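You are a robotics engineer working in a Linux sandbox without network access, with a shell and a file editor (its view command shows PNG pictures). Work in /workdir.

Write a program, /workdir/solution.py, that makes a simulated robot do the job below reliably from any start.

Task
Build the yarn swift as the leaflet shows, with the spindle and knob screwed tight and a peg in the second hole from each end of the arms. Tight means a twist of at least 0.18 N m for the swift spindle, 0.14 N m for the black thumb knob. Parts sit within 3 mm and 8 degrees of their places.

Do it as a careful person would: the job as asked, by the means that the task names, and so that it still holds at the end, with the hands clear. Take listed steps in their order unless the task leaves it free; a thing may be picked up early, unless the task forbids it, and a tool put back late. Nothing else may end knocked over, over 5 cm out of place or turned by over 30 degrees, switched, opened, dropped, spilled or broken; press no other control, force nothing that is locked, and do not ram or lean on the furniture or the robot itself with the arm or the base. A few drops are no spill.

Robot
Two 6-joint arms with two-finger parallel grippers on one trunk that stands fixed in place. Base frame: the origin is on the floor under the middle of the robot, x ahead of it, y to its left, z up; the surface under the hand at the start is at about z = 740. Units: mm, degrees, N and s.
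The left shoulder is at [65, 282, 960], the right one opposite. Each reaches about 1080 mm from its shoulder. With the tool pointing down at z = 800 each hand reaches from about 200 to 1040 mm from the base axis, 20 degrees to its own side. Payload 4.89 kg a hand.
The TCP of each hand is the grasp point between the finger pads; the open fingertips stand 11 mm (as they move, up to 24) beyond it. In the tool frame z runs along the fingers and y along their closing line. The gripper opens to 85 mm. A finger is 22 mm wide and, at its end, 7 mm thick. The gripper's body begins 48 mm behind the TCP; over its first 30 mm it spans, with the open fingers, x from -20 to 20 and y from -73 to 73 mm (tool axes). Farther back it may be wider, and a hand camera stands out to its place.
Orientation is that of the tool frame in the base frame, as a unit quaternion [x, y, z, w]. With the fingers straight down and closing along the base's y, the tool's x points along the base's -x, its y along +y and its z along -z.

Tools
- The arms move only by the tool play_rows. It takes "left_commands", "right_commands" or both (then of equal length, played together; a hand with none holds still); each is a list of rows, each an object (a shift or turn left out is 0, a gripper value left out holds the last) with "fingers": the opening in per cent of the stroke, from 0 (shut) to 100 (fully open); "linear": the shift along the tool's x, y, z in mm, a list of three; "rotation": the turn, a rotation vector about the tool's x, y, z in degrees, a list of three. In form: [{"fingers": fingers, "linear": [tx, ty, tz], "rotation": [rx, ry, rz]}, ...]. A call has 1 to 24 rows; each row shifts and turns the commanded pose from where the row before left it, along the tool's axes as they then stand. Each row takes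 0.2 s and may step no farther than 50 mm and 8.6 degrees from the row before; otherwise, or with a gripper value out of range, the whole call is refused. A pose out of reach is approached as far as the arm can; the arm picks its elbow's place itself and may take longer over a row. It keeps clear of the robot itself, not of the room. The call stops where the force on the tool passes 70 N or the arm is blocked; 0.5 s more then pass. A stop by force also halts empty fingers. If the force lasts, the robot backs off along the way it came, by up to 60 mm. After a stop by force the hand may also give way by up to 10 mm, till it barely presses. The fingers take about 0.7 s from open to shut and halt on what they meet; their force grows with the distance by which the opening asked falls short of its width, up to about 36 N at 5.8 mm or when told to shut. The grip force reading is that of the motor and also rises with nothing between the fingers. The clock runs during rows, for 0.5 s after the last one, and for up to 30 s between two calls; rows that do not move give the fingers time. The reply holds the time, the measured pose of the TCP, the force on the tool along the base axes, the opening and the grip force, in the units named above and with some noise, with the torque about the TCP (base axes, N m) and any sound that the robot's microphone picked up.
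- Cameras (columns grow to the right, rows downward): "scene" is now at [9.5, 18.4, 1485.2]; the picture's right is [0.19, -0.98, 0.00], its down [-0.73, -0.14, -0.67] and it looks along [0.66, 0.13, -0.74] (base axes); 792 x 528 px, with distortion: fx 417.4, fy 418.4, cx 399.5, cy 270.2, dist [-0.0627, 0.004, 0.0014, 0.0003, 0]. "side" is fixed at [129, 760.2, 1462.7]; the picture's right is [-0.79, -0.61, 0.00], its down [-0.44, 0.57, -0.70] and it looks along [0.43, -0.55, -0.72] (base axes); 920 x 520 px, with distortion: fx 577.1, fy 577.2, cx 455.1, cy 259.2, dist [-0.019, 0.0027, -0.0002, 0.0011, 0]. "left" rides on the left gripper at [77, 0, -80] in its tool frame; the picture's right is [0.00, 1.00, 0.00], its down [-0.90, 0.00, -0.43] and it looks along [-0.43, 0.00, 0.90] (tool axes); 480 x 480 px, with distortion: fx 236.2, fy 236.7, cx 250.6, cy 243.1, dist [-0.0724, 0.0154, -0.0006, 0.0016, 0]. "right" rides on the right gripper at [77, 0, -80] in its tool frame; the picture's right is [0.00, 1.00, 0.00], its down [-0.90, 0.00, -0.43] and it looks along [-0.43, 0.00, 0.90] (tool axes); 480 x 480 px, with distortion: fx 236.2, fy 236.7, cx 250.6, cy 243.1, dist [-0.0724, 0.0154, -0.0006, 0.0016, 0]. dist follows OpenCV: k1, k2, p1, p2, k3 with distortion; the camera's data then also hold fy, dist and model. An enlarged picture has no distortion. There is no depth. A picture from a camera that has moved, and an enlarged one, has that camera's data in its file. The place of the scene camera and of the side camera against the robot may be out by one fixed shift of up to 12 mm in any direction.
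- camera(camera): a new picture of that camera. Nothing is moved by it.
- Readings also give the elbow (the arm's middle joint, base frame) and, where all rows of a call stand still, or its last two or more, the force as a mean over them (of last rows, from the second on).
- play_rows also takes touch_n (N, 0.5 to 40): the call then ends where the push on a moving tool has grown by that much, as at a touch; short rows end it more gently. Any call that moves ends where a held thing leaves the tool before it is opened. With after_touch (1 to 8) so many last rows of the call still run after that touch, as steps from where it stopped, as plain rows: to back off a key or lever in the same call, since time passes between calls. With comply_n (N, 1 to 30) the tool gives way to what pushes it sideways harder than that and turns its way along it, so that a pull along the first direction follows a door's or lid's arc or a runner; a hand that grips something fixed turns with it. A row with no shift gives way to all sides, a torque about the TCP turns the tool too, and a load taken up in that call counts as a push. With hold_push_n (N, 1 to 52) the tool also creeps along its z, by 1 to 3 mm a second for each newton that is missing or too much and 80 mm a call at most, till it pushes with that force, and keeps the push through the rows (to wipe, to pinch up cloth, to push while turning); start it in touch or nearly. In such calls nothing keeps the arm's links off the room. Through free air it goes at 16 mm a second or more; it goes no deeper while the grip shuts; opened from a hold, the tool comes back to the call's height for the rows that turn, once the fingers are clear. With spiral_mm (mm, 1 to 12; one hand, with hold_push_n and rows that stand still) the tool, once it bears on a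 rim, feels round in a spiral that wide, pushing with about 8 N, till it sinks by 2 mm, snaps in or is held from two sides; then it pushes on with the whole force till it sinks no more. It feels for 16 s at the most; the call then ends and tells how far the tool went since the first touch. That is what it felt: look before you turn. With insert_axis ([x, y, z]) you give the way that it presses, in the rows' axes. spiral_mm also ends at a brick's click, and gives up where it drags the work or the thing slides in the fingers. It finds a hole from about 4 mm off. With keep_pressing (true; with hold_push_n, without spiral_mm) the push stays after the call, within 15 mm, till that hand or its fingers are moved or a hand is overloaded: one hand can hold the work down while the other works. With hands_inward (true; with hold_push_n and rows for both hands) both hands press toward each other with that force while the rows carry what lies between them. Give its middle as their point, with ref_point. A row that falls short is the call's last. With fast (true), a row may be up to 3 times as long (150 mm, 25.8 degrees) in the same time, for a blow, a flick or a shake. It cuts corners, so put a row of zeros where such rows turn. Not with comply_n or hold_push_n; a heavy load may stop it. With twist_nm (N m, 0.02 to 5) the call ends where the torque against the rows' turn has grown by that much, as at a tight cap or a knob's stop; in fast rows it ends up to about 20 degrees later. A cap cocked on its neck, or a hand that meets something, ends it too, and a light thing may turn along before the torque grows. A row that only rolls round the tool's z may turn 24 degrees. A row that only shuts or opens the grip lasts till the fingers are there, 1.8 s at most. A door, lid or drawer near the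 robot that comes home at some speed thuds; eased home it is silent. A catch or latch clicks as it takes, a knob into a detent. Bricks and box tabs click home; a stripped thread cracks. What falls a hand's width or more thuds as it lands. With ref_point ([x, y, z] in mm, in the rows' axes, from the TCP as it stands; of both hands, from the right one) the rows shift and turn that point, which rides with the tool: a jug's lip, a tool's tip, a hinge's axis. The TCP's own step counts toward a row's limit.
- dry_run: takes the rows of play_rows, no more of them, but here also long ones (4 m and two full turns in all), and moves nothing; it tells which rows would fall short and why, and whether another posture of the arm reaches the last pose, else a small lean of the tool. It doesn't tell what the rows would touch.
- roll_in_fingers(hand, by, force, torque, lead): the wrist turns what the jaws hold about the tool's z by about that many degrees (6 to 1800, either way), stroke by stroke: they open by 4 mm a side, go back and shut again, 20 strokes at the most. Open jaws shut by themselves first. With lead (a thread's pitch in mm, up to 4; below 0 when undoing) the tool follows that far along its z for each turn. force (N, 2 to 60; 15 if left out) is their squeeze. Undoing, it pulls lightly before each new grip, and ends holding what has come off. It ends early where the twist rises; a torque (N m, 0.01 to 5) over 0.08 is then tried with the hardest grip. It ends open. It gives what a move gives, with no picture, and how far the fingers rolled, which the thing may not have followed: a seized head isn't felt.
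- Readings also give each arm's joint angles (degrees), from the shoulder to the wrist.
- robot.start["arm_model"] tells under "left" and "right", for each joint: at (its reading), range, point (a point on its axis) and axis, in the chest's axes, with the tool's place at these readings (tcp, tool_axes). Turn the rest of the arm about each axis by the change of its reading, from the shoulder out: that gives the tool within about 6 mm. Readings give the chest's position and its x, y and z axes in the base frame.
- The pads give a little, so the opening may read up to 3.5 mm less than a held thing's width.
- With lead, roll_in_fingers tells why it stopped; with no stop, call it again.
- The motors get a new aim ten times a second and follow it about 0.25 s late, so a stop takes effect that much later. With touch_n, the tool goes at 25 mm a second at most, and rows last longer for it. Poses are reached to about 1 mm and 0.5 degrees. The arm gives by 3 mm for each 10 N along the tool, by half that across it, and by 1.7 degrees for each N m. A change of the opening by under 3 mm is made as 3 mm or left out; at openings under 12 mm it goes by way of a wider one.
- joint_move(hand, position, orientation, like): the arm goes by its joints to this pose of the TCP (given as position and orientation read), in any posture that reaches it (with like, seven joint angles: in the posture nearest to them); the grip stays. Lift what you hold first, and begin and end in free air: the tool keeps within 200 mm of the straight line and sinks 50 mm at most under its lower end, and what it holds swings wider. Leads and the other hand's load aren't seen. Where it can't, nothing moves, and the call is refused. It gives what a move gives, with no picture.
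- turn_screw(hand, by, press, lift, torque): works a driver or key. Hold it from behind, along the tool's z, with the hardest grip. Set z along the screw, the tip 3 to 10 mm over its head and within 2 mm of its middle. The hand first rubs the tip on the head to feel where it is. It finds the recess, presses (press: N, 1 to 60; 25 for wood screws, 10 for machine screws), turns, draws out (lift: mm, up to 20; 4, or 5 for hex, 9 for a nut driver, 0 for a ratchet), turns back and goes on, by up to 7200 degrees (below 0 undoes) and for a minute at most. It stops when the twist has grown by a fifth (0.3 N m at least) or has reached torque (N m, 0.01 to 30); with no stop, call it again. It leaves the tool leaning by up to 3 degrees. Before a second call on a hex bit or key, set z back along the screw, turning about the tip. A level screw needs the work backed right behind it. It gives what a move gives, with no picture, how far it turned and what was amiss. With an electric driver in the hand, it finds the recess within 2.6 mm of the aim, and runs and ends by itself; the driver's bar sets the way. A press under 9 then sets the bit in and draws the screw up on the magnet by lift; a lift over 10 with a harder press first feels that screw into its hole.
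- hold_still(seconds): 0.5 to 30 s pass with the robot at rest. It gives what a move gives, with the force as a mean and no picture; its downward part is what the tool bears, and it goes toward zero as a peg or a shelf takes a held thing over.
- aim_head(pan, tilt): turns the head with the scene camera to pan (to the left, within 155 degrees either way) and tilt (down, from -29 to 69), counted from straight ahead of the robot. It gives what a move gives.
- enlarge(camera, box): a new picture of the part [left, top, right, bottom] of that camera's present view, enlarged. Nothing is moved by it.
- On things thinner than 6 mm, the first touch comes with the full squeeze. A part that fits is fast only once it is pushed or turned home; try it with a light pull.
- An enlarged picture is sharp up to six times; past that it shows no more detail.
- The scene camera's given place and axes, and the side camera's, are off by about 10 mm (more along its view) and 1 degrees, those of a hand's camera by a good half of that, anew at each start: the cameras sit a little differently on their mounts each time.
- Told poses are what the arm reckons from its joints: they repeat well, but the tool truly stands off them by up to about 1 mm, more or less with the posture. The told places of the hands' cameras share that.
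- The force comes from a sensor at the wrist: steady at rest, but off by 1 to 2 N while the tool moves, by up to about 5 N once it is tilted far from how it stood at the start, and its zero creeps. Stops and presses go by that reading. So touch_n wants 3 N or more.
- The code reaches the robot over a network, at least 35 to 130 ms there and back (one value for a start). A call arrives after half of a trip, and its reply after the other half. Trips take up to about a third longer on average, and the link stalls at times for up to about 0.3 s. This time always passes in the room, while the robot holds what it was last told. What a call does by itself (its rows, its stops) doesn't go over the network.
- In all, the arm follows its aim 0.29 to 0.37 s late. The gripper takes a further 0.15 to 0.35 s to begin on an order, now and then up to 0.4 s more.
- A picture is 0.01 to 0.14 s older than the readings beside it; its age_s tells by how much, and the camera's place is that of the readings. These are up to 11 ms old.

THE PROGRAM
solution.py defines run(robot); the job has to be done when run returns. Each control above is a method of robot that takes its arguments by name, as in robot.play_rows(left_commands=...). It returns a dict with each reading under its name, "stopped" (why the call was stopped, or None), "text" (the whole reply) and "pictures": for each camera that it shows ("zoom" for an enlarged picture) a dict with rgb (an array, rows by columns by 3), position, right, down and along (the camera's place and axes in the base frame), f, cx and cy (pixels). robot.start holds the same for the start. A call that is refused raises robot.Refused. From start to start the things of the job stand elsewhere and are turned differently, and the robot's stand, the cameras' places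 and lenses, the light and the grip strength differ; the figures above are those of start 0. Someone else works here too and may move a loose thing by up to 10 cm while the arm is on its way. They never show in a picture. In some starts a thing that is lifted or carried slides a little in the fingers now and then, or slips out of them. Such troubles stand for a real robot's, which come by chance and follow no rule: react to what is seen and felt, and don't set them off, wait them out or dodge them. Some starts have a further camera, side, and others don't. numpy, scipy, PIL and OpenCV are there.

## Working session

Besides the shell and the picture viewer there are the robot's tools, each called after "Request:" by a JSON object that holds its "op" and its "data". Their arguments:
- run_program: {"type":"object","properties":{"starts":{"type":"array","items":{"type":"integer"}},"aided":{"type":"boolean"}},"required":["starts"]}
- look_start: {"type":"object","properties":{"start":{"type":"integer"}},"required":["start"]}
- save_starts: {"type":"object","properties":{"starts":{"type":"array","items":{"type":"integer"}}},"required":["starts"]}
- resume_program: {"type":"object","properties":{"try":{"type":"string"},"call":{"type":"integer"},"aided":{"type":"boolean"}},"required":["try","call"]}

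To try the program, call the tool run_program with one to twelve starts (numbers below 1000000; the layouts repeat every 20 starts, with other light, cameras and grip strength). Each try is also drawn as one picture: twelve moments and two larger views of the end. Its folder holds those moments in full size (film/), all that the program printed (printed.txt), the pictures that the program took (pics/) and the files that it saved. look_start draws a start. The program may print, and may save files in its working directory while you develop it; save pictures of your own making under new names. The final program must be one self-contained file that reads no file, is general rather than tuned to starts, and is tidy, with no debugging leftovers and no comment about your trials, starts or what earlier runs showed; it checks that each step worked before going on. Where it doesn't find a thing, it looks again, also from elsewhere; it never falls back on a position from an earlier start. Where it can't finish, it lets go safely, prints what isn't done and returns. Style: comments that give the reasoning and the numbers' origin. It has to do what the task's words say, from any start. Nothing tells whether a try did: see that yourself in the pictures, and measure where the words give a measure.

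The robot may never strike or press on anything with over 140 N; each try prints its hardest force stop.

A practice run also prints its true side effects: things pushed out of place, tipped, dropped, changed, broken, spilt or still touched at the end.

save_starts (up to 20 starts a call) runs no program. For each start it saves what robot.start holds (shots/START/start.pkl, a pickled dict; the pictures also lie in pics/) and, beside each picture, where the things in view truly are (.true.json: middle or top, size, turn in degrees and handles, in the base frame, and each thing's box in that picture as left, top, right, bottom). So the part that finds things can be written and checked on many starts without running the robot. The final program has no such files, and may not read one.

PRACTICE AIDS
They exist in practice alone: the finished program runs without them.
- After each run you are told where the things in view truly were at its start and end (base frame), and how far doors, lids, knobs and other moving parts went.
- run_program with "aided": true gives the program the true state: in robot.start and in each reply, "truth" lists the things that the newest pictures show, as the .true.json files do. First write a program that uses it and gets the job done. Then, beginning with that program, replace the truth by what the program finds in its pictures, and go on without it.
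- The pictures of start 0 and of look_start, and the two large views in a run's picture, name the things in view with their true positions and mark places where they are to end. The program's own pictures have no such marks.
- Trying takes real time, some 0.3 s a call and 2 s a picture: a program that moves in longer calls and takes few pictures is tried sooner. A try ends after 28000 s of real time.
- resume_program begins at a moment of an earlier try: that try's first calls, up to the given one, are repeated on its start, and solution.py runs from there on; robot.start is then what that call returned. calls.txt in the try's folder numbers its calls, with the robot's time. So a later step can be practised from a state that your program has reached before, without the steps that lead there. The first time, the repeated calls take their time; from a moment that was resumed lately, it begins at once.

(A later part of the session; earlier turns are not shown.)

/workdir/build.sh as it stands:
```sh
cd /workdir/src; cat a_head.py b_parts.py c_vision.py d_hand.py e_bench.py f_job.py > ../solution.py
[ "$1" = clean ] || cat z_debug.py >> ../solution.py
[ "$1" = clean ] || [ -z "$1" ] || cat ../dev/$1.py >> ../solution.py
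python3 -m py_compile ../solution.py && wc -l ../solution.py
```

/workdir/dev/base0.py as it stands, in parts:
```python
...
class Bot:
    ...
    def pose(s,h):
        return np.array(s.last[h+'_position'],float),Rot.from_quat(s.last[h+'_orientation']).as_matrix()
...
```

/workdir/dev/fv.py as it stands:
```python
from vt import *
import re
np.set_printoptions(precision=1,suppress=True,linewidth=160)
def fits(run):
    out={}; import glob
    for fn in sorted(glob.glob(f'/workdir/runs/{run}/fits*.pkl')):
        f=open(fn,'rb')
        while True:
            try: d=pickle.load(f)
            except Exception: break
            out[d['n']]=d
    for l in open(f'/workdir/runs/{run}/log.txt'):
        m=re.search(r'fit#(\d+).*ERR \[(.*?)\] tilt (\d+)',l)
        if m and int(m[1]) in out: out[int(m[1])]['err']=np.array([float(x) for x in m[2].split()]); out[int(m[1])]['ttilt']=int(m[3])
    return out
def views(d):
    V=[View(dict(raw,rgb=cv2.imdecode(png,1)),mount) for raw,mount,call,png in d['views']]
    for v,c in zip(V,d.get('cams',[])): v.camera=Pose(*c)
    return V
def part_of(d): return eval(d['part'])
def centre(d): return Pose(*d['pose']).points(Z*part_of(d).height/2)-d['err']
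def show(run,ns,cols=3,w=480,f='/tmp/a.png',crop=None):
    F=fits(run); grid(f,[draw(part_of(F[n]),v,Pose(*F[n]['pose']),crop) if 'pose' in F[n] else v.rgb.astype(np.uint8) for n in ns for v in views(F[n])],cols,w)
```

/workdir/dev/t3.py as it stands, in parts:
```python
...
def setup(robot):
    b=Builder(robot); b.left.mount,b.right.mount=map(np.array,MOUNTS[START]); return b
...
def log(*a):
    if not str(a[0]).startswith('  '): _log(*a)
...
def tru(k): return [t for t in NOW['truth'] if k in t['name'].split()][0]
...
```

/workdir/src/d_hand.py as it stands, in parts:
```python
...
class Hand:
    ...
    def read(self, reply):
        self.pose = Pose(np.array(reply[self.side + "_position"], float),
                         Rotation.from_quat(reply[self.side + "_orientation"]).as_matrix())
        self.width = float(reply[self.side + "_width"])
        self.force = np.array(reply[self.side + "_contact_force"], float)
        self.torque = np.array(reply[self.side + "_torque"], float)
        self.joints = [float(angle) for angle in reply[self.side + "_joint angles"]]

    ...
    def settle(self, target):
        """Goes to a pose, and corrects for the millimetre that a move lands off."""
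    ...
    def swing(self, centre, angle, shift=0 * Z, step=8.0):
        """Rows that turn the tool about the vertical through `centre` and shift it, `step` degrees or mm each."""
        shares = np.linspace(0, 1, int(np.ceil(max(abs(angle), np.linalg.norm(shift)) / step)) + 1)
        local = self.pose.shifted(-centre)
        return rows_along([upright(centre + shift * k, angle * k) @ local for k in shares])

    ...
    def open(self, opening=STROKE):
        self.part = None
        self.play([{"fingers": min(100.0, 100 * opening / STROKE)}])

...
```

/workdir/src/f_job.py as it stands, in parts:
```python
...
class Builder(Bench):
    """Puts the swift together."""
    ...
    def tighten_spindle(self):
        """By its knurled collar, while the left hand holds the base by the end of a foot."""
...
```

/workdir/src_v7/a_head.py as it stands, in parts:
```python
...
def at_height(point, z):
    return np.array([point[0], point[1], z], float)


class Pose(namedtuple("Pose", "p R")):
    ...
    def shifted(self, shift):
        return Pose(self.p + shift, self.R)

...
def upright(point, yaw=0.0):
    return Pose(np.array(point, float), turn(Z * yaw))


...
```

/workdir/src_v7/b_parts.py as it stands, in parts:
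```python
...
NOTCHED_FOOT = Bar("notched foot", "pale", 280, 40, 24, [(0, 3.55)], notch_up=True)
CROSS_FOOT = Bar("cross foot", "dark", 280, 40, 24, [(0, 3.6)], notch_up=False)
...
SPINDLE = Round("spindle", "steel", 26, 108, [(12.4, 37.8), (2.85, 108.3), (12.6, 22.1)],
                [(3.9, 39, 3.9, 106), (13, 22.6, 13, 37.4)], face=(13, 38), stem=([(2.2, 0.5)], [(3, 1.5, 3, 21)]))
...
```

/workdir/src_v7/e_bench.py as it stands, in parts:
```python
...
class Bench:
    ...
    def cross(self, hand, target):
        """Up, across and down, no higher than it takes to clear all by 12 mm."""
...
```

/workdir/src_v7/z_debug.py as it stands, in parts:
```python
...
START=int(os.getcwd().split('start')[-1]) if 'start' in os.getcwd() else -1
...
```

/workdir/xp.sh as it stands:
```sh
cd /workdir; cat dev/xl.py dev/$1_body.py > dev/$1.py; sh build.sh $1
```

```bash
cd /workdir; cat dev/tw2.py; grep -l "PITCH" runs/*/log.txt; for f in $(grep -l "PITCH" runs/*/log.txt); do cat $f | cut -c1-260; done
```

```text
015: peg 1.8mm off catches on chamfer (2.5 in), tilts arm 3deg with only 1N, then snaps -> other pegs ejected. Plan: precise aim + release at mouth so it drops in.
Plan after 015: left hand as zoomed side "watcher" for spindle/peg (register on target), release-at-engagement, lean 25deg for far hole (layout 11 needs 940), lying-part recovery (45deg grasp), knob tighten: fingers slip & creep down -> limit sink. Slow all the way for dark arm.
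Ctx3: src_v1 = version run as 014. Rewriting src: general Round w/ self-visibility (+bare), watcher, lying recovery (top-down carry -> lay at clear spot -> pick at +52 pitch -> -38), attempt(place,there).
Run 017 (3,11): new version: steps 1-9 ok w/ retries; pegs fail (dropped in mouth -> ejections)
018: resume 017_start11 call 698 (3rd peg in mouth; dev/xl.py helpers, dev/pN_body.py): 12mm drop of well centred peg -> self-growing rocking, all pegs fly. Replay costs 22 min first time.
019: full-depth insertion OK for radial offsets -0.4..+1.3 (outward good); -0.7 inward catches, tilts 4deg, snaps, ejects. Idea: let peg hang by its ball on pad tops (loose), lower it in
020: hang-by-ball infeasible (opening min change 3mm)
021: peg drops <=6mm harmless (14/14). Joint dead band (sample&hold, ~1mm at TCP): land exactly by a last row >=3mm diagonal, then descend w/o corrections (wander .2). Plan: peg biased .5 outward, step down w/ force check .7N, release at depth 14.
Left calib biased when foot height misjudged (start 3) -> calibrate again after laying. Base can turn in tighten -> remeasure yaw; align arms to feet before pegs.
- Run 022/023 (aided 3,11,2,6 OK; 4,0,9,8 fail at pegs: thrown out). BUG: check() may snap pale arm onto dark arm (90deg) -> false done
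024-027: resume 023_start4 call 887 (4th peg held at depth; cached). Opening at once -> sustained rattle, pegs thrown (bit-exact glitch); any delay -> fine. Start 8 thrown while peg still held, 9-12 deep. => chance trigger ~15%/peg. Testbed dev/p9 (cycle regrip/release). Idea: left hand holds the arm.
028: tilt<=2, off<=.8, h1.5: 1 boom in 33 releases (all-or-nothing)
029: tilt 3: boom at 8th release
030: aligned (tilt<.3): boom at 63rd release. All booms at release, released peg stays in, others fly
031: left pinching pale arm at r=56 did NOT help (boom at 2nd release, dark arm's pegs flew)
018 re-read: ONE peg alone sustains rattle (lateral, ~15 rad/s), arms calm once it is out. Next: V2 cage release (open to ~18.5 first), V1 no drop
032: cage release (17.5 first), tilt 3: boom at 17th
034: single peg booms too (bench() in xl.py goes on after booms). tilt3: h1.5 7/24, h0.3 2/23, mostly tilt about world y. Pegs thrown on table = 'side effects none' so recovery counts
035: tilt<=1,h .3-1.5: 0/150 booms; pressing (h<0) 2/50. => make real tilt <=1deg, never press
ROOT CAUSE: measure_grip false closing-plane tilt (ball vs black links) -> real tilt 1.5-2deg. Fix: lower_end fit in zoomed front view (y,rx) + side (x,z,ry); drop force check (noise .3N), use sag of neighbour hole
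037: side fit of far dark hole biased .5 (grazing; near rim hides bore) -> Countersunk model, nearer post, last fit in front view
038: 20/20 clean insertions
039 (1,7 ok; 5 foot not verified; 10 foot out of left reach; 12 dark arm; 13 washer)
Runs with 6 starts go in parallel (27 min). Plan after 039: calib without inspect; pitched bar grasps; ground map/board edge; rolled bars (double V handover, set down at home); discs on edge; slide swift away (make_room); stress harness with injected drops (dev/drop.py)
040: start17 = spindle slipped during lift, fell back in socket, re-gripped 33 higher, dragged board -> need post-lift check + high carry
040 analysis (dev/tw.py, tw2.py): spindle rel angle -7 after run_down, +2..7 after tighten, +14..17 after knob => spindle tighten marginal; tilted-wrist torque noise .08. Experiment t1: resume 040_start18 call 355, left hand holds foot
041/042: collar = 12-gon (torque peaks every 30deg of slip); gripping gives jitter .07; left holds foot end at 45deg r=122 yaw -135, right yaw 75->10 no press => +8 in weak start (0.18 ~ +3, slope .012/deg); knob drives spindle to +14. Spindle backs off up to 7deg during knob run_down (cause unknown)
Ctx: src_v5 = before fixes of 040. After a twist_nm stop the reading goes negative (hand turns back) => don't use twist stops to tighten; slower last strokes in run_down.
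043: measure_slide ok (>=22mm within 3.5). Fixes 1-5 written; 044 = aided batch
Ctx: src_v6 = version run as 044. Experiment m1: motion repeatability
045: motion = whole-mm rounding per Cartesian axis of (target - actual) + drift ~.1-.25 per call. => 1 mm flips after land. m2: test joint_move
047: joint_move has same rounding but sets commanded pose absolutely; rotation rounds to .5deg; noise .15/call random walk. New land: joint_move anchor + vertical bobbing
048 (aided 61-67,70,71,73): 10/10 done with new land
from fv import *
import sys
for run in sys.argv[1:]:
    F=fits(run); out=[]; last=None; s0=k0=None
    for n in sorted(F):
        d=F[n]; T={k:[t for t in d.get('truth',[]) if k in t['name'].split()] for k in ('notched','spindle','knob')}
        if not T['notched'] or not T['spindle']: continue
        f,s=T['notched'][0],T['spindle'][0]
        if np.linalg.norm(np.subtract(f['centre'],s['centre'])[:2])>8: continue
        rel=f['yaw']-s['yaw']
        if s0 is None or s['centre'][2]>815: s0=rel
        item=['%.0f/%.0f'%(wrap(rel-s0),s['centre'][2])]
        if T['knob'] and np.linalg.norm(np.subtract(f['centre'],T['knob'][0]['centre'])[:2])<60 and T['knob'][0]['centre'][2]>840:
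            k=T['knob'][0]; r=s['yaw']-k['yaw']
            if k0 is None or k['centre'][2]>870: k0=r
            item.append('K%.0f/%.0f'%(wrap(r-k0),k['centre'][2]))
        if item!=last: out.append(d['who'][:6]+':'+','.join(item))
        last=item
    print(run,' '.join(out))
runs/042_start18/log.txt
 632.4 c12 stop False
 641.0 c17 PITCH -25 False
 651.9 c26 loose -10
 673.3 c57 steps 0,-11@-8 1,-6@-5 9,12@-3 9,-5@-1 16,20@2 12,14@3 8,5@3 12,18@3 12,14@3 5,4@3 2,7@3 1,-2@4 -5,2@3 -1,0@3
 680.4 c64 loose -9
 734.8 c94 twist 0.15:S10(-17)@0 0.25:S7(-13)@2 0.30:S14(-10)@7 0.35:-24(15)@7 0.40:-23(6)@8 0.50:-24(14)@8
 761.9 c115 loose 7
 781.4 c130 fast 7,6@8 0,-6@8 5,7@8
 803.9 c141 PITCH 30 False
 822.1 c155 loose -11
 843.7 c186 steps 1,8@-8 4,-4@-5 7,3@-3 0,16@-2 -1,19@-2 -2,16@-2 11,13@0 12,22@1 16,22@3 14,22@4 17,30@6 19,27@7 12,27@7 12,22@8
 857.1 c198 loose -10
 909.7 c228 twist 0.15:S18(-12)@0 0.25:S3(-18)@3 0.30:-23(12)@4 0.35:-24(14)@4 0.40:-23(12)@5 0.50:-23(12)@5
 922.4 c240 loose -10
 942.4 c255 fast 23,44@8 20,42@8 21,26@8
 953.6 c261 PITCH 45 False
 971.1 c275 loose -10
 993.7 c306 steps -3,-5@-7 5,-3@-5 9,2@-3 -2,-3@-2 -2,-5@-2 6,5@-1 1,8@0 0,14@1 12,9@3 13,18@4 7,25@6 14,30@7 14,26@8 0,17@8
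1007.8 c318 loose -10
1061.5 c348 twist 0.15:S19(-29)@1 0.25:-24(5)@4 0.30:S3(-7)@4 0.35:-24(7)@5 0.40:-24(7)@5 0.50:-24(4)@7
1074.8 c360 loose -10
1094.5 c375 fast 11,9@7 15,37@8 21,34@8
1107.3 c383 PITCH 58 False
1139.3 c406 loose 2
1163.4 c437 steps 16,20@2 17,18@2 16,20@2 10,19@3 3,20@3 -10,6@2 -2,11@3 -9,17@3 6,26@3 9,28@5 10,30@5 2,32@6 0,43@6 -3,37@6
1189.6 c458 loose 0
1247.1 c488 twist 0.15:-23(7)@4 0.25:-23(7)@4 0.30:-23(6)@4 0.35:-23(1)@5 0.40:-23(7)@5 0.50:-23(4)@5
1272.5 c509 loose 0
1292.7 c524 fast 0,19@6 -3,32@6 5,36@6
1296.1 c526 real 1147.1893153190613 cpu 4.054451322
```

```bash
cd /workdir && cat > dev/t3_body.py <<'EOF'
def _run(robot):
    b=setup(robot); L,R=b.left,b.right; b.working=R
    c,yaw={61:((553.4,100.9),133),67:((554.3,-8.8),-135)}[START]
    b.built={NOTCHED_FOOT:upright(at_height(c,740),yaw),CROSS_FOOT:upright(at_height(c,740),yaw+90),SPINDLE:upright(at_height(c,742))}
    def rel():
        robot.enlarge(camera='right',box=[100,60,400,360]); return int(tru('notched')['yaw']-tru('spindle')['yaw'])+{61:-225,67:45}[START]
    log('start',rel(),R.pose.p,L.pose.p)
    def both(r): L.read(r); R.read(r)
    def tw(self,tool,c,aim,press):
        def t(h): return h.torque[2]-T0[h]+np.cross(h.pose.p-c,h.force-F0[h])[2]/1000
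        op=R.width
        for go,step,shut in ((0,6,0),(1,3,1),(2,6,1)):
            R.settle(tool.shifted(Z*20)); R.go(tool,3.0,touch_n=6)
            both(robot.hold_still(seconds=3)); F0={L:L.force,R:R.force}; T0={L:L.torque[2],R:R.torque[2]}
            log('go',go,'T0',T0[R],T0[L])
            if shut: R.shut()
            for k in range(12):
                both(robot.play_rows(right_commands=R.swing(c,-step) if k else [{}])); s='%.2f,%.2f'%(t(R),-t(L)); m=[]
                for _ in range(4):
                    both(robot.play_rows(right_commands=[{}]*2)); m.append((t(R),-t(L)))
                log(k,s,'then R',np.round(m,2)[:,0].tolist(),'L',np.round(m,2)[:,1].tolist(),'F',R.force-F0[R],'z %.1f w %.1f'%(R.pose.p[2]-tool.p[2],R.width),'@',rel() if shut else '')
            R.open(op)
        return 1.0
    Builder.twist=tw
    b.tighten_spindle()
    log('end',rel())
EOF
sh xp.sh t3
```

```text
2387 ../solution.py
```

Request:
{"op": "resume_program", "data": {"try": "048_start67", "call": 228, "aided": true}}

```text
start 67: the program ran to its end; ended at 700 s after 241 calls; force stops 0; side effects: none; picture: runs/050_start67/film.png
truly, at the start (base frame, mm): notched swift foot middle [604.0, -18.0, 752.0], turned -140.0 degrees; swift cross foot middle [595.0, 210.0, 758.0], turned 0.0 degrees; wooden spacer middle [491.0, -452.0, 757.0], turned 75.0 degrees; nylon bearing ring middle [424.0, -282.0, 748.0], turned -79.0 degrees; brass washer middle [426.0, -409.0, 747.0], turned -52.0 degrees; pale swift arm middle [551.0, 390.0, 755.0], turned 173.0 degrees; dark swift arm middle [595.0, 290.0, 755.0], turned 0.0 degrees; yarn peg middle [710.0, -275.0, 800.0], turned -90.0 degrees; yarn peg middle [710.0, -350.0, 800.0],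 turned -90.0 degrees; yarn peg middle [710.0, -425.0, 800.0], turned -90.0 degrees; yarn peg middle [630.0, -425.0, 800.0], turned -90.0 degrees; swift spindle middle [630.0, -275.0, 801.0], turned -90.0 degrees; black thumb knob middle [616.0, -381.0, 756.0], turned -156.0 degrees; parts board middle [595.0, -350.0, 754.0], turned -90.0 degrees; parts board middle [595.0, 290.0, 743.0], turned -90.0 degrees; leaflet middle [930.0, 52.0, 873.0], turned -81.0 degrees
truly, at the end (base frame, mm): notched swift foot middle [553.0, -8.0, 752.0], turned -135.0 degrees; swift cross foot middle [553.0, -8.0, 752.0], turned -45.0 degrees; wooden spacer middle [491.0, -452.0, 757.0], turned 75.0 degrees; nylon bearing ring middle [424.0, -282.0, 748.0], turned -79.0 degrees; brass washer middle [426.0, -409.0, 747.0], turned -52.0 degrees; pale swift arm middle [551.0, 390.0, 755.0], turned 173.0 degrees; dark swift arm middle [595.0, 290.0, 755.0], turned 0.0 degrees; yarn peg middle [710.0, -275.0, 800.0], turned -90.0 degrees; yarn peg middle [710.0, -350.0, 800.0], turned -90.0 degrees; yarn peg middle [710.0, -425.0, 800.0], turned -90.0 degrees; yarn peg middle [630.0, -425.0, 800.0], turned -90.0 degrees; swift spindle middle [553.0, -8.0, 796.0], turned -96.0 degrees; black thumb knob middle [616.0, -381.0, 756.0], turned -156.0 degrees; parts board middle [595.0, 290.0, 743.0], turned -90.0 degrees; parts board middle [595.0, -350.0, 754.0], turned -90.0 degrees; leaflet middle [930.0, 52.0, 873.0], turned -81.0 degrees
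```

```bash
cd /workdir && cat runs/050_start67/log.txt | cut -c8-200
```

```text
c5 start -7 [599.3  -9.1 960.1] [ 556.6  329.1 1069. ]
c17 go 0 T0 0.01 -0.15
c22 0 0.01,0.09 then R [0.01, 0.02, 0.0, 0.0] L [-0.11, 0.03, 0.01, -0.01] F [ 0.1 -0.4 -0.1] z 0.9 w 41.6 @ 
c27 1 0.08,-0.13 then R [0.08, 0.07, 0.08, 0.08] L [0.04, 0.05, 0.01, 0.07] F [ 0.8 -0.1  0.9] z 0.7 w 41.9 @ 
c32 2 0.10,-0.07 then R [0.08, 0.09, 0.08, 0.11] L [-0.01, 0.02, -0.13, 0.02] F [ 1.7 -0.7  0.1] z 0.6 w 41.9 @ 
c37 3 0.08,-0.16 then R [0.09, 0.09, 0.09, 0.11] L [0.05, -0.01, 0.04, 0.01] F [ 0.6 -1.2 -0.8] z 0.4 w 41.9 @ 
c42 4 0.04,0.09 then R [0.08, 0.08, 0.05, 0.07] L [-0.01, -0.03, 0.02, -0.05] F [ 0.4 -0.7 -0.9] z -0.0 w 41.9 @ 
c47 5 0.10,-0.11 then R [0.09, 0.1, 0.11, 0.09] L [0.02, 0.03, 0.09, 0.02] F [ 1.4  0.1 -1. ] z 0.1 w 41.9 @ 
c52 6 0.13,0.05 then R [0.12, 0.12, 0.12, 0.14] L [-0.09, -0.11, -0.04, -0.06] F [ 0.4 -1.6  0.1] z 0.1 w 41.9 @ 
c57 7 0.11,-0.05 then R [0.11, 0.13, 0.13, 0.12] L [-0.09, -0.08, -0.03, 0.07] F [ 1.1 -0.9 -0.7] z 0.3 w 41.9 @ 
c62 8 0.15,0.00 then R [0.14, 0.15, 0.15, 0.15] L [-0.04, -0.0, -0.09, 0.09] F [ 0.7 -1.3  0.1] z 0.2 w 41.9 @ 
c67 9 0.15,0.04 then R [0.16, 0.17, 0.15, 0.13] L [0.1, 0.02, 0.05, 0.08] F [ 1.  -0.9 -0.2] z 0.4 w 41.9 @ 
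c72 10 0.08,-0.00 then R [0.11, 0.1, 0.11, 0.12] L [-0.11, 0.02, -0.11, 0.08] F [ 0.8 -0.7 -0.5] z 0.4 w 41.9 @ 
c77 11 0.08,0.06 then R [0.11, 0.08, 0.11, 0.1] L [0.02, 0.0, -0.02, -0.01] F [ 0.4 -0.5 -0.7] z 0.2 w 41.9 @ 
c82 go 1 T0 0.07 -0.03
c89 0 -0.05,0.05 then R [-0.09, 0.08, 0.09, 0.0] L [-0.09, 0.09, 0.09, 0.05] F [-1.   0.5  0.1] z -0.1 w 25.3 @ -6
c95 1 0.17,0.15 then R [0.18, 0.15, 0.01, -0.08] L [0.25, 0.15, -0.05, -0.03] F [-0.3  0.5 -0.6] z -0.0 w 25.3 @ -3
c101 2 0.28,0.19 then R [0.2, -0.03, 0.23, 0.05] L [0.26, -0.02, 0.26, -0.09] F [-0.7 -0.2 -1.1] z -0.0 w 25.3 @ 0
c107 3 0.36,0.25 then R [0.14, 0.2, 0.16, 0.03] L [0.17, 0.2, 0.25, 0.08] F [-1.2 -1.1 -0.6] z -0.0 w 25.6 @ 2
c113 4 0.39,0.39 then R [0.2, 0.1, 0.15, 0.15] L [0.12, 0.22, 0.12, 0.2] F [-1.6 -1.6 -0.7] z -0.2 w 25.6 @ 3
c119 5 0.33,0.23 then R [0.29, 0.25, 0.18, 0.16] L [0.27, 0.24, 0.11, 0.08] F [-0.9 -1.1 -1.2] z -0.2 w 25.6 @ 3
c125 6 0.29,0.24 then R [0.22, 0.09, 0.12, 0.09] L [0.25, 0.16, 0.09, 0.06] F [-1.9 -2.1 -0.8] z -0.0 w 25.9 @ 4
c131 7 0.28,0.18 then R [0.17, 0.19, 0.08, 0.0] L [0.11, 0.14, 0.14, 0.02] F [-1.  -1.4 -0.3] z -0.0 w 25.9 @ 4
c137 8 0.29,0.30 then R [0.26, 0.19, 0.24, -0.01] L [0.3, 0.18, 0.18, 0.04] F [ 0.  -0.5  0. ] z -0.1 w 25.9 @ 4
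c143 9 0.24,0.17 then R [0.05, -0.01, -0.06, -0.02] L [-0.03, -0.08, -0.12, -0.06] F [-0.7 -0.9 -1.1] z -0.1 w 25.9 @ 4
c149 10 0.10,0.11 then R [0.07, 0.16, -0.08, -0.09] L [-0.02, 0.13, -0.12, -0.13] F [ 0.1 -0.2 -0.8] z -0.1 w 25.6 @ 4
c155 11 0.13,0.02 then R [-0.0, -0.19, -0.04, 0.0] L [-0.03, -0.17, -0.08, 0.04] F [-0.2 -0.7 -0.6] z -0.1 w 25.6 @ 4
c160 go 2 T0 0.03 0.14
c167 0 0.03,0.00 then R [0.06, 0.06, 0.18, 0.03] L [0.04, 0.0, 0.05, 0.02] F [ 1.5  0.4 -0.1] z -0.1 w 25.6 @ 4
c173 1 0.17,0.30 then R [0.04, 0.11, 0.09, -0.05] L [0.19, 0.2, 0.16, 0.03] F [ 0.4  0.6 -0.9] z -0.2 w 25.3 @ 4
c179 2 0.37,0.20 then R [0.17, 0.3, 0.27, 0.13] L [0.18, 0.31, 0.28, 0.2] F [ 0.5 -0.6 -0.5] z -0.2 w 25.6 @ 4
c185 3 0.36,0.41 then R [0.31, 0.25, 0.24, 0.13] L [0.34, 0.35, 0.24, 0.13] F [-0.8 -1.3 -0.6] z -0.2 w 25.9 @ 4
c191 4 0.32,0.34 then R [0.21, 0.14, 0.03, 0.18] L [0.21, 0.11, 0.12, 0.25] F [ 0.1 -0.1 -1.1] z -0.1 w 25.9 @ 4
c197 5 0.08,0.19 then R [0.13, 0.12, 0.11, -0.03] L [0.18, 0.13, 0.12, 0.07] F [ 0.6 -0.5 -0.3] z -0.2 w 25.6 @ 4
c203 6 0.28,0.20 then R [0.2, 0.22, 0.16, 0.24] L [0.22, 0.13, 0.09, 0.04] F [ 0.9 -1.3 -0.9] z -0.2 w 25.3 @ 5
c209 7 0.43,0.49 then R [0.22, 0.24, 0.21, 0.18] L [0.21, 0.37, 0.25, 0.27] F [-0.5 -0.7 -0.8] z -0.2 w 25.3 @ 5
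c215 8 0.41,0.44 then R [0.36, 0.35, 0.31, 0.21] L [0.33, 0.31, 0.21, 0.17] F [-2.  -1.  -0.6] z -0.1 w 25.6 @ 6
c221 9 0.31,0.22 then R [0.15, 0.12, 0.14, 0.1] L [-0.01, 0.03, 0.05, 0.09] F [ 0.   0.4 -1.2] z -0.2 w 25.9 @ 5
c227 10 0.27,0.21 then R [0.12, 0.23, 0.14, 0.15] L [0.09, 0.17, 0.08, 0.06] F [ 0.7 -0.5 -0.8] z -0.3 w 25.6 @ 6
c233 11 0.20,0.23 then R [0.22, 0.07, 0.15, 0.07] L [0.16, 0.01, 0.04, 0.09] F [ 0.2 -1.  -1.5] z -0.3 w 25.3 @ 6
c241 end 6
c241 real 486.1457679271698 cpu 1.503340714
```

```bash
cd /workdir; cat dev/drop.py; cat src/c_vision.py
```

```text
# ---- practice-only: lets parts fall on the way, to exercise the recovery
def print(*a): log('>>>',*a); str(a[0]).startswith(('stopped','done: set')) and _print('%.0f'%NOW['t'],*a)
G=np.random.default_rng(START+int(time.time())); DROP={'left':None}
CHANCE={NOTCHED_FOOT:.35,CROSS_FOOT:.5,PALE_ARM:.5,DARK_ARM:.5,SPINDLE:.6,SPACER:.6,RING:.6,WASHER:.7,KNOB:.7,PEG:.4}
_attempt=Builder.attempt
def attempt(b,part,place,is_there,lean=0.0):
    DROP['armed']=G.uniform()<CHANCE[part]; DROP['b']=b; DROP['left']=None; _attempt(b,part,place,is_there,lean); DROP['left']=None
Builder.attempt=attempt
def _take(h,r,part,pose):
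    if DROP.get('armed'):
        b=DROP['b']; DROP['armed']=False
        far=np.linalg.norm(b.built[NOTCHED_FOOT].p-pose.p) if b.built else 60
        DROP['left']=G.uniform(35 if part.tall else 20,far+40)
wrap_method(Hand,'take',_take)
_Play=Hand.play
def play(h,rows,**o):
    if h.part and DROP['left'] is not None and not o:
        for k,row in enumerate(rows):
            DROP['left']-=np.linalg.norm(row.get('linear',[0]))
            if DROP['left']<0:
                DROP['left']=None; part=h.part; _Play(h,rows[:k+1]); back=h.pose
                if part.round: twist=[0,G.uniform(-30,50) if not part.tall else G.uniform(-12,12),0]; up=15
                elif G.uniform()<.6: twist=[G.choice([-1,1])*G.uniform(45,70),0,0]; up=90
                else: twist=[0,0,0]; up=0
                top=Pose(h.pose.p+Z*up,turn(Z*G.uniform(-1,1)*(50 if part.round else 0))@h.pose.R@turn(twist))
                while clearance(top,h.boxes(),DROP['b'].obstacles())<15: top=top.shifted(Z*10)
                high=Pose(top.p,back.R); h.go(high); h.go(top)
                h.part=None; _Play(h,[{'fingers':100}]+[{}]*3); h.go(high); log('DROPPED',part.name,h.pose.p,twist)
                raise Slipped(f"the {part.name} was dropped")
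    return _Play(h,rows,**o)
Hand.play=play

# -------------------------------------------------------------------- vision

# Ranges of log brightness, log red/blue and log green excess, each counted
# from the green table in the same picture, which cancels exposure and cast.
COLOURS = {
    "table": ((-1.0, -0.16, -0.045), (0.5, 0.16, 0.06)),
    "board": ((-0.75, -0.12, -0.17), (-0.15, 0.12, -0.06)),
    "pale": ((-0.6, 0.26, -0.10), (0.6, 0.80, 0.02)),
    "dark": ((-1.4, 0.14, -0.22), (-0.1, 0.85, -0.11)),
    "white": ((0.02, -0.12, -0.16), (0.9, 0.16, -0.06)),
    "steel": ((-0.19, -0.12, -0.16), (0.9, 0.20, -0.06)),
    "brass": ((-1.0, 0.55, 0.02), (0.7, 2.00, 0.60)),
    "black": ((-1.7, -0.12, -0.17), (-0.55, 0.12, -0.06)),
}
FINGER_ROW = 290  # below this row of a whole picture the hand's own fingers show


class View:
    """A picture, with its camera's place corrected for the mounting error."""

    def __init__(self, picture, mount):
        self.rgb = np.asarray(picture["rgb"], np.float32)
        self.told = Pose(np.array(picture["position"], float),
                         np.column_stack([picture[k] for k in ("right", "down", "along")]))
        self.focal = np.array([picture["f"], picture.get("fy", picture["f"])], np.float32)
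        self.centre = np.array([picture["cx"], picture["cy"]], np.float32)
        self.dist = [float(k) for k in picture.get("dist", [0.0] * 5)]
        self.fields, self.masks = {}, {}
        self.correct(mount)

    def correct(self, mount):
        self.camera = self.told @ Pose(mount[:3], turn(mount[3:]))

    def pixels(self, q):
        """Pixels of points given in the camera's own axes (OpenCV lens model)."""
        k1, k2, p1, p2 = self.dist[:4]
        depth = np.maximum(q[..., 2], 1.0)
        a, b = q[..., 0] / depth, q[..., 1] / depth
        r = np.minimum(a * a + b * b, 4.0)
        k = 1 + r * (k1 + k2 * r)
        return (self.centre[0] + self.focal[0] * (a * k + 2 * p1 * a * b + p2 * (r + 2 * a * a)),
                self.centre[1] + self.focal[1] * (b * k + 2 * p2 * a * b + p1 * (r + 2 * b * b)))

    def project(self, points):
        return self.pixels((points - self.camera.p) @ self.camera.R)

    def shows(self, points):
        """Whether all those points lie in the free part of a whole picture."""
        u, v = self.project(points)
        return bool(np.all((0 < u) & (u < self.rgb.shape[1]) & (0 < v) & (v < FINGER_ROW)))

    def place(self, local, places, axes):
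        """Pixels of a part's points for a whole stack of trial poses."""
        axes = (self.camera.R.T @ axes).astype(np.float32)
        places = ((places - self.camera.p) @ self.camera.R).astype(np.float32)
        return self.pixels(places[:, None] + local.astype(np.float32) @ axes.transpose(0, 2, 1))

    def edges(self, blur):
        """Edge direction as (cos, sin) of twice the gradient's angle.

        Dividing by the strongest gradient nearby makes faint and bold edges
        count alike and peak on the edge itself; the floor, a multiple of the
        median, keeps the grain of the picture from counting as an edge.
        """
        blur = max(0.7, round(blur * 4) / 4)
        if blur not in self.fields:
            image = cv2.GaussianBlur(np.sqrt(self.rgb), (0, 0), blur)
            # Dark wood differs from the grey board in hue more than in brightness.
            image -= 0.75 * image.mean(2, keepdims=True)
            gx, gy = (cv2.Sobel(image, cv2.CV_32F, *order) for order in ((1, 0), (0, 1)))
            xx, xy, yy = ((a * b).sum(2) for a, b in ((gx, gx), (gx, gy), (gy, gy)))
            reach = 2 * int(1.5 * blur + 0.5) + 1
            scale = cv2.dilate(xx + yy, np.ones((reach, reach))) + 4 * np.median(xx + yy) + 1e-3
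            self.fields[blur] = np.dstack([xx - yy, 2 * xy]) / scale[..., None]
        return self.fields[blur]

    def mask(self, colour):
        """1 where a whole picture shows that colour within the table's outline."""
        if not self.masks:
            red, green, blue = cv2.split(np.log(cv2.GaussianBlur(self.rgb, (0, 0), 0.9) + 8))
            tone = np.dstack([green, red - blue, green - (red + blue) / 2])
            greenish = (tone[..., 2] > 0.07) & (red < green + 0.03) & (green > 4.2)
            if greenish.any():
                tone -= np.median(tone[greenish], axis=0)
            found = {name: cv2.inRange(tone, *limits) // 255 for name, limits in COLOURS.items()}
            table = cv2.morphologyEx(found["table"], cv2.MORPH_OPEN, np.ones((9, 9)))
            within = np.zeros_like(table)
            if table.any():
                cv2.fillConvexPoly(within, cv2.convexHull(cv2.findNonZero(table)), 1)
            within[FINGER_ROW:] = 0
            self.masks = {name: (m * within).astype(np.float32) for name, m in found.items()}
            self.masks["unseen"] = 1 - within.astype(np.float32)
        return self.masks[colour]

    def blank(self, part, pose):
        """Takes a thing that is accounted for out of the mask of its colour."""
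        points = pose.points(part.body())
        if ((points - self.camera.p) @ self.camera.axis).min() > 10:
            hull = cv2.convexHull(np.column_stack(self.project(points)).round().astype(np.int32))
            for colour in ("white", "steel") if part is RING else (part.colour,):  # those two ranges overlap
                cv2.fillConvexPoly(self.mask(colour), hull, 0)


def look_up(image, pixels):
    """Bilinear values of an image at 2-D arrays of pixels; 0 outside it."""
    u, v = (np.asarray(c, np.float32) for c in pixels)
    step = 30000  # remap takes no more rows than 32767
    return np.concatenate([cv2.remap(image, u[i:i + step], v[i:i + step], cv2.INTER_LINEAR)
                           for i in range(0, len(u), step)])


def facing(view, places, axes):
    """The same poses, each spun about its z so that x points at the camera."""
    up = axes[:, :, 2]
    side = unit(np.cross(up, view.camera.p - places + 1e-3 * X))
    return np.stack([np.cross(side, up), side, up], axis=2)


def visible_outline(part, view, pose):
    """The part's outline, less what the part itself hides."""
    if part.round:
        pose = Pose(pose.p, facing(view, pose.p[None], pose.R[None])[0])
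    elif pose.roll:
        double, frame = part.rolled(pose.roll)
        outline = visible_outline(double, view, pose @ frame)
        return np.hstack([frame.points(outline[:, :3]), outline[:, 3:] @ frame.R.T])
    eye = pose.inverse().points(view.camera.p)
    outline = part.outline(eye)
    sights = outline[:, None, :3] + unit(eye - outline[:, None, :3]) * np.arange(1, 70, 1.0)[:, None]
    hidden = part.contains(sights).any(1)
    return outline if hidden.all() else outline[~hidden]


def edge_match(part, outline, view, places, axes, blurs):
    """For each trial pose and outline point, how well a picture edge runs there.

    blurs are in mm on the part.  Also tells which points lie in the picture.
    """
    if part.round:
        axes = facing(view, places, axes)
    u, v = view.place(outline[:, :3], places, axes)
    du, dv = view.place(outline[:, :3] + outline[:, 3:], places, axes)
    du, dv = du - u, dv - v
    per_mm = view.focal[0] / np.linalg.norm((places + axes @ Z * part.height / 2).mean(0) - view.camera.p)
    field = sum(look_up(view.edges(b * per_mm), (u, v)) for b in blurs) / len(blurs)
    match = (field[..., 0] * (dv * dv - du * du) - field[..., 1] * 2 * du * dv) / (du * du + dv * dv + 1e-6)
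    rows, columns = view.rgb.shape[:2]
    return np.maximum(match, 0), (u > 0) & (u < columns - 1) & (v > 0) & (v < rows - 1)


def quality_of(part, view, pose):
    """The mean match of the outline in one picture, from 0 to 1."""
    match, seen = edge_match(part, visible_outline(part, view, pose), view, pose.p[None], pose.R[None], (0.6,))
    return float(match[seen].sum() / max(seen.sum(), 0.4 * seen.size))


def colour_match(part, view, places, axes):
    """Share of the part that has its colour, less that of its surroundings."""
    lying = tilt_of(axes[0, :, 2]) > 45
    if part.round:
        axes = facing(view, places, axes)
    own, around = (view.place(local, places, axes) for local in part.patches(lying))
    inside, outside = (look_up(view.mask(part.colour), pixels).mean(1) for pixels in (own, around))
    if part.colour == "black":  # it shines in places, and its shadow is black too
        return 0.5 + 0.5 * inside - 0.15 * outside
    if lying:  # a strip of the leaflet, cut off by the mask's rim, is no part
        outside += look_up(view.mask("unseen"), around).mean(1)
    return inside - (1.2 if lying and part is SPINDLE else 0.7) * outside


def evolve(score, trials, keep, rounds):
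    """Differential evolution from the best of many trials; best first."""
    values = score(trials)
    order = np.argsort(-values)[:keep]
    trials, values = trials[order], values[order]
    for _ in range(rounds):
        leaders = trials[RANDOM.integers(keep // 6, size=keep)]
        a, b = trials[RANDOM.integers(keep, size=(2, keep))]
        bred = trials + 0.6 * (leaders - trials) + RANDOM.uniform(0.3, 0.9, (keep, 1)) * (a - b)
        new = score(bred)
        trials, values = np.where((new > values)[:, None], bred, trials), np.maximum(new, values)
        order = np.argsort(-values)
        trials, values = trials[order], values[order]
    return trials


def fit(part, views, guess, spread, frame=None, effort=2500):
    """The pose near `guess` whose outline best lies on the pictures' edges.

    spread gives the range of three shifts and three turns along the axes of
    `frame` (the top of the part, if left out); zero holds one fixed.  Returns
    the pose and its quality: the mean match, from 0 to 1, in the worst view.
    """
    frame = frame or guess.moved(Z * part.height)
    spread = np.array(spread, float)

    def poses(trials):
        moves = trials * spread
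        turns = turn(moves[:, 3:] @ frame.R.T)
        return frame.p + moves[:, :3] @ frame.R.T + turns @ (guess.p - frame.p), turns @ guess.R

    def best(trials):
        return Pose(*(stack[0] for stack in poses(trials[:1])))

    def scorer(near, blurs):
        outlines = [visible_outline(part, view, near) for view in views]

        def score(trials):
            places, axes = poses(trials)
            match = sum(edge_match(part, outline, view, places, axes, blurs)[0].mean(1)
                        for outline, view in zip(outlines, views))
            # A weak pull toward the guess settles what the views leave open.
            beyond = np.maximum(np.abs(trials) - 1, 0).sum(1)
            return match / len(views) - 0.02 * (trials ** 2).sum(1) - beyond
        return score

    free = spread > 0
    # Wide edges first, to find the right basin; then sharp ones, for precision.
    trials = evolve(scorer(guess, (1.5, 0.6)), RANDOM.uniform(-1, 1, (effort, 6)) * free, 96, 20)
    sharp = scorer(best(trials), (0.6, 0.3))
    pose = best(evolve(sharp, trials[:30].repeat(10, 0) + RANDOM.normal(0, 0.05, (300, 6)) * free, 60, 25))
    return pose, min(quality_of(part, view, pose) for view in views)


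def candidates(part, view, level, lying, count):
    """Likely poses of a part with its middle at height `level`, from a grid search."""
    step = 4.0 if not part.round else 3.0 if lying and part.tall else 2.0
    x, y = np.meshgrid(np.arange(-480, 480, step), np.arange(-480, 480, step))
    # The grid is that of the coloured stretch's middle; only places with the colour close by are worth a test.
    anchor = part.patches(lying)[0][:, 2].mean()
    grid = np.column_stack([x.ravel(), y.ravel(), np.zeros(x.size)])
    grid += at_height(view.camera.p, level if lying else level + anchor - part.height / 2)
    near = cv2.dilate(view.mask(part.colour), np.ones((7, 7)))
    grid = grid[look_up(near, view.project(grid[:, None]))[:, 0] > 0.5]
    if not len(grid):
        return []
    if lying:
        turns = [turn(Z * yaw) @ turn(Y * 90) for yaw in (range(0, 360, 4) if part.tall else range(0, 180, 20))]
    else:
        turns = [turn(Z * yaw) for yaw in ([0] if part.round else range(-90, 90, 3))]
    outline = visible_outline(part, view, Pose(at_height(view.camera.p, level) + X * 100 * (not lying), turns[0]))

    def score(R):
        places, axes = grid - R[:, 2] * anchor, np.tile(R, (len(grid), 1, 1))
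        match = colour_match(part, view, places, axes)
        if part.round and (part is SPINDLE or not lying):  # shadows blur a small part's colour, but not its rim
            match *= 2 * edge_match(part, outline, view, places, axes, (1.5,))[0].mean(1)
        return match

    scores = np.array([score(R) for R in turns])
    best, axes = scores.max(0), np.array(turns)[scores.argmax(0)]
    places = grid - axes[:, :, 2] * anchor
    found = []
    while len(found) < count and best.max() > 0.2:
        k = best.argmax()
        found.append(Pose(places[k], axes[k]))
        best[np.linalg.norm(places - places[k], axis=1) < 30] = 0
    return found


def spot(part, view, level, spread, lying=False, count=4):
    """Sightings of a part in one whole picture as (merit, pose), best first."""
    found = []
    for guess in candidates(part, view, level, lying, count):
        if lying:
            pose, quality = fit(part.bare, [view], guess, spread, middle(part, guess), effort=1200)
        else:
            pose, quality = fit(part, [view], guess, spread, effort=600)
        found.append((quality * float(colour_match(part, view, pose.p[None], pose.R[None])[0]), pose))
    return sorted(found, key=lambda pair: -pair[0])


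def measure_loose(part, views, guess, fallen):
    """Pose and quality of a loose part; one that has fallen may lie in any way."""
    centre, fits = middle(part, guess).p, []
    level = upright(centre - Z * part.height / 2, guess.yaw)
    if part.tall and guess.tilt < 45:
        fits.append(fit(part, views, level, (10, 10, 9, 0, 0, 0)))
    elif not part.tall:  # it may lean over a board's edge: a disc by up to 25 degrees
        spread = (12, 12, 8, 30, 30, 0) if part.round else (10, 10, 9, 15, 5, 4)
        fits.append(fit(part, views, level, spread, effort=5000))
        if fallen and guess.tilt < 45:
            for roll in (0, 0, 0) if part.round else (0, 25, -25, 180, 90, 65, 115):
                fits.append(fit(part, views, about_middle(part, guess, X * roll), np.add(spread, (4, 6, 14, 5, 5, 0)),
                                middle(part, guess), effort=15000))
    if fallen and part.round and (guess.tilt > 45 or not part.tall):
        for offset in (0, 180, 0, 180) if part.tall else range(0, 360, 45):
            way = on_side(part, centre, heading(guess.axis) + offset)
            spread = (16, 12, 16, 10, 24, 0) if part.tall else (12, 12, 12, 28, 45, 0)
            fits.append(fit(part.bare, views, way, spread, middle(part, way), effort=8000))
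    # Nothing lies in the table.
    pose, quality = max(fits, key=lambda pair: pair[1] - max(TABLE - 2 - pair[0].points(part.body())[:, 2].min(), 0) / 50)
    flipped = about_middle(part, pose, X * 180)
    if part.tall or not fallen:
        return pose, quality
    if not part.round:  # its notch and the depth of its middle hole tell which face is up
        return max((pose, flipped), key=lambda way: sum(quality_of(part, view, way) for view in views)), quality
    pose, flipped = sorted((pose, flipped), key=lambda way: way.tilt * (part is not KNOB))
    if part is KNOB and pose.tilt < 45 and fit(KNOB_BORE, views, flipped, (2, 2, 2, 0, 0, 0), effort=300)[1] > 0.55:
        return flipped, quality
    return pose, quality


def solve_mount(views, marks, height, doubt):
    """The camera's mounting error from sightings of one point.

    marks are that point's pixels in the views; its height is known to within
    `doubt`.  The priors are the errors that the robot's description gives:
    about 6 mm and 0.6 degrees.  Returns the mount, the point and each view's
    leftover error in mm.
    """
    def misses(values):
        result = []
        for view, mark in zip(views, marks):
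            view.correct(values[:6])
            scale = np.linalg.norm(values[6:] - view.camera.p) / view.focal[0]
            result.append((np.array(view.project(values[6:])) - mark) * scale)
        return np.array(result)

    def residuals(values):
        return np.r_[misses(values).ravel() / 0.2, values[:3] / 6, values[3:6] / 0.6, (values[8] - height) / doubt]

    start = np.r_[np.zeros(6), at_height(views[0].told.p, height)]
    values = least_squares(residuals, least_squares(residuals, start).x, loss="soft_l1").x
    return values[:6], values[6:], np.linalg.norm(misses(values), axis=1)
```

```bash
cd /workdir && sh build.sh
```

```text
2240 ../solution.py
```

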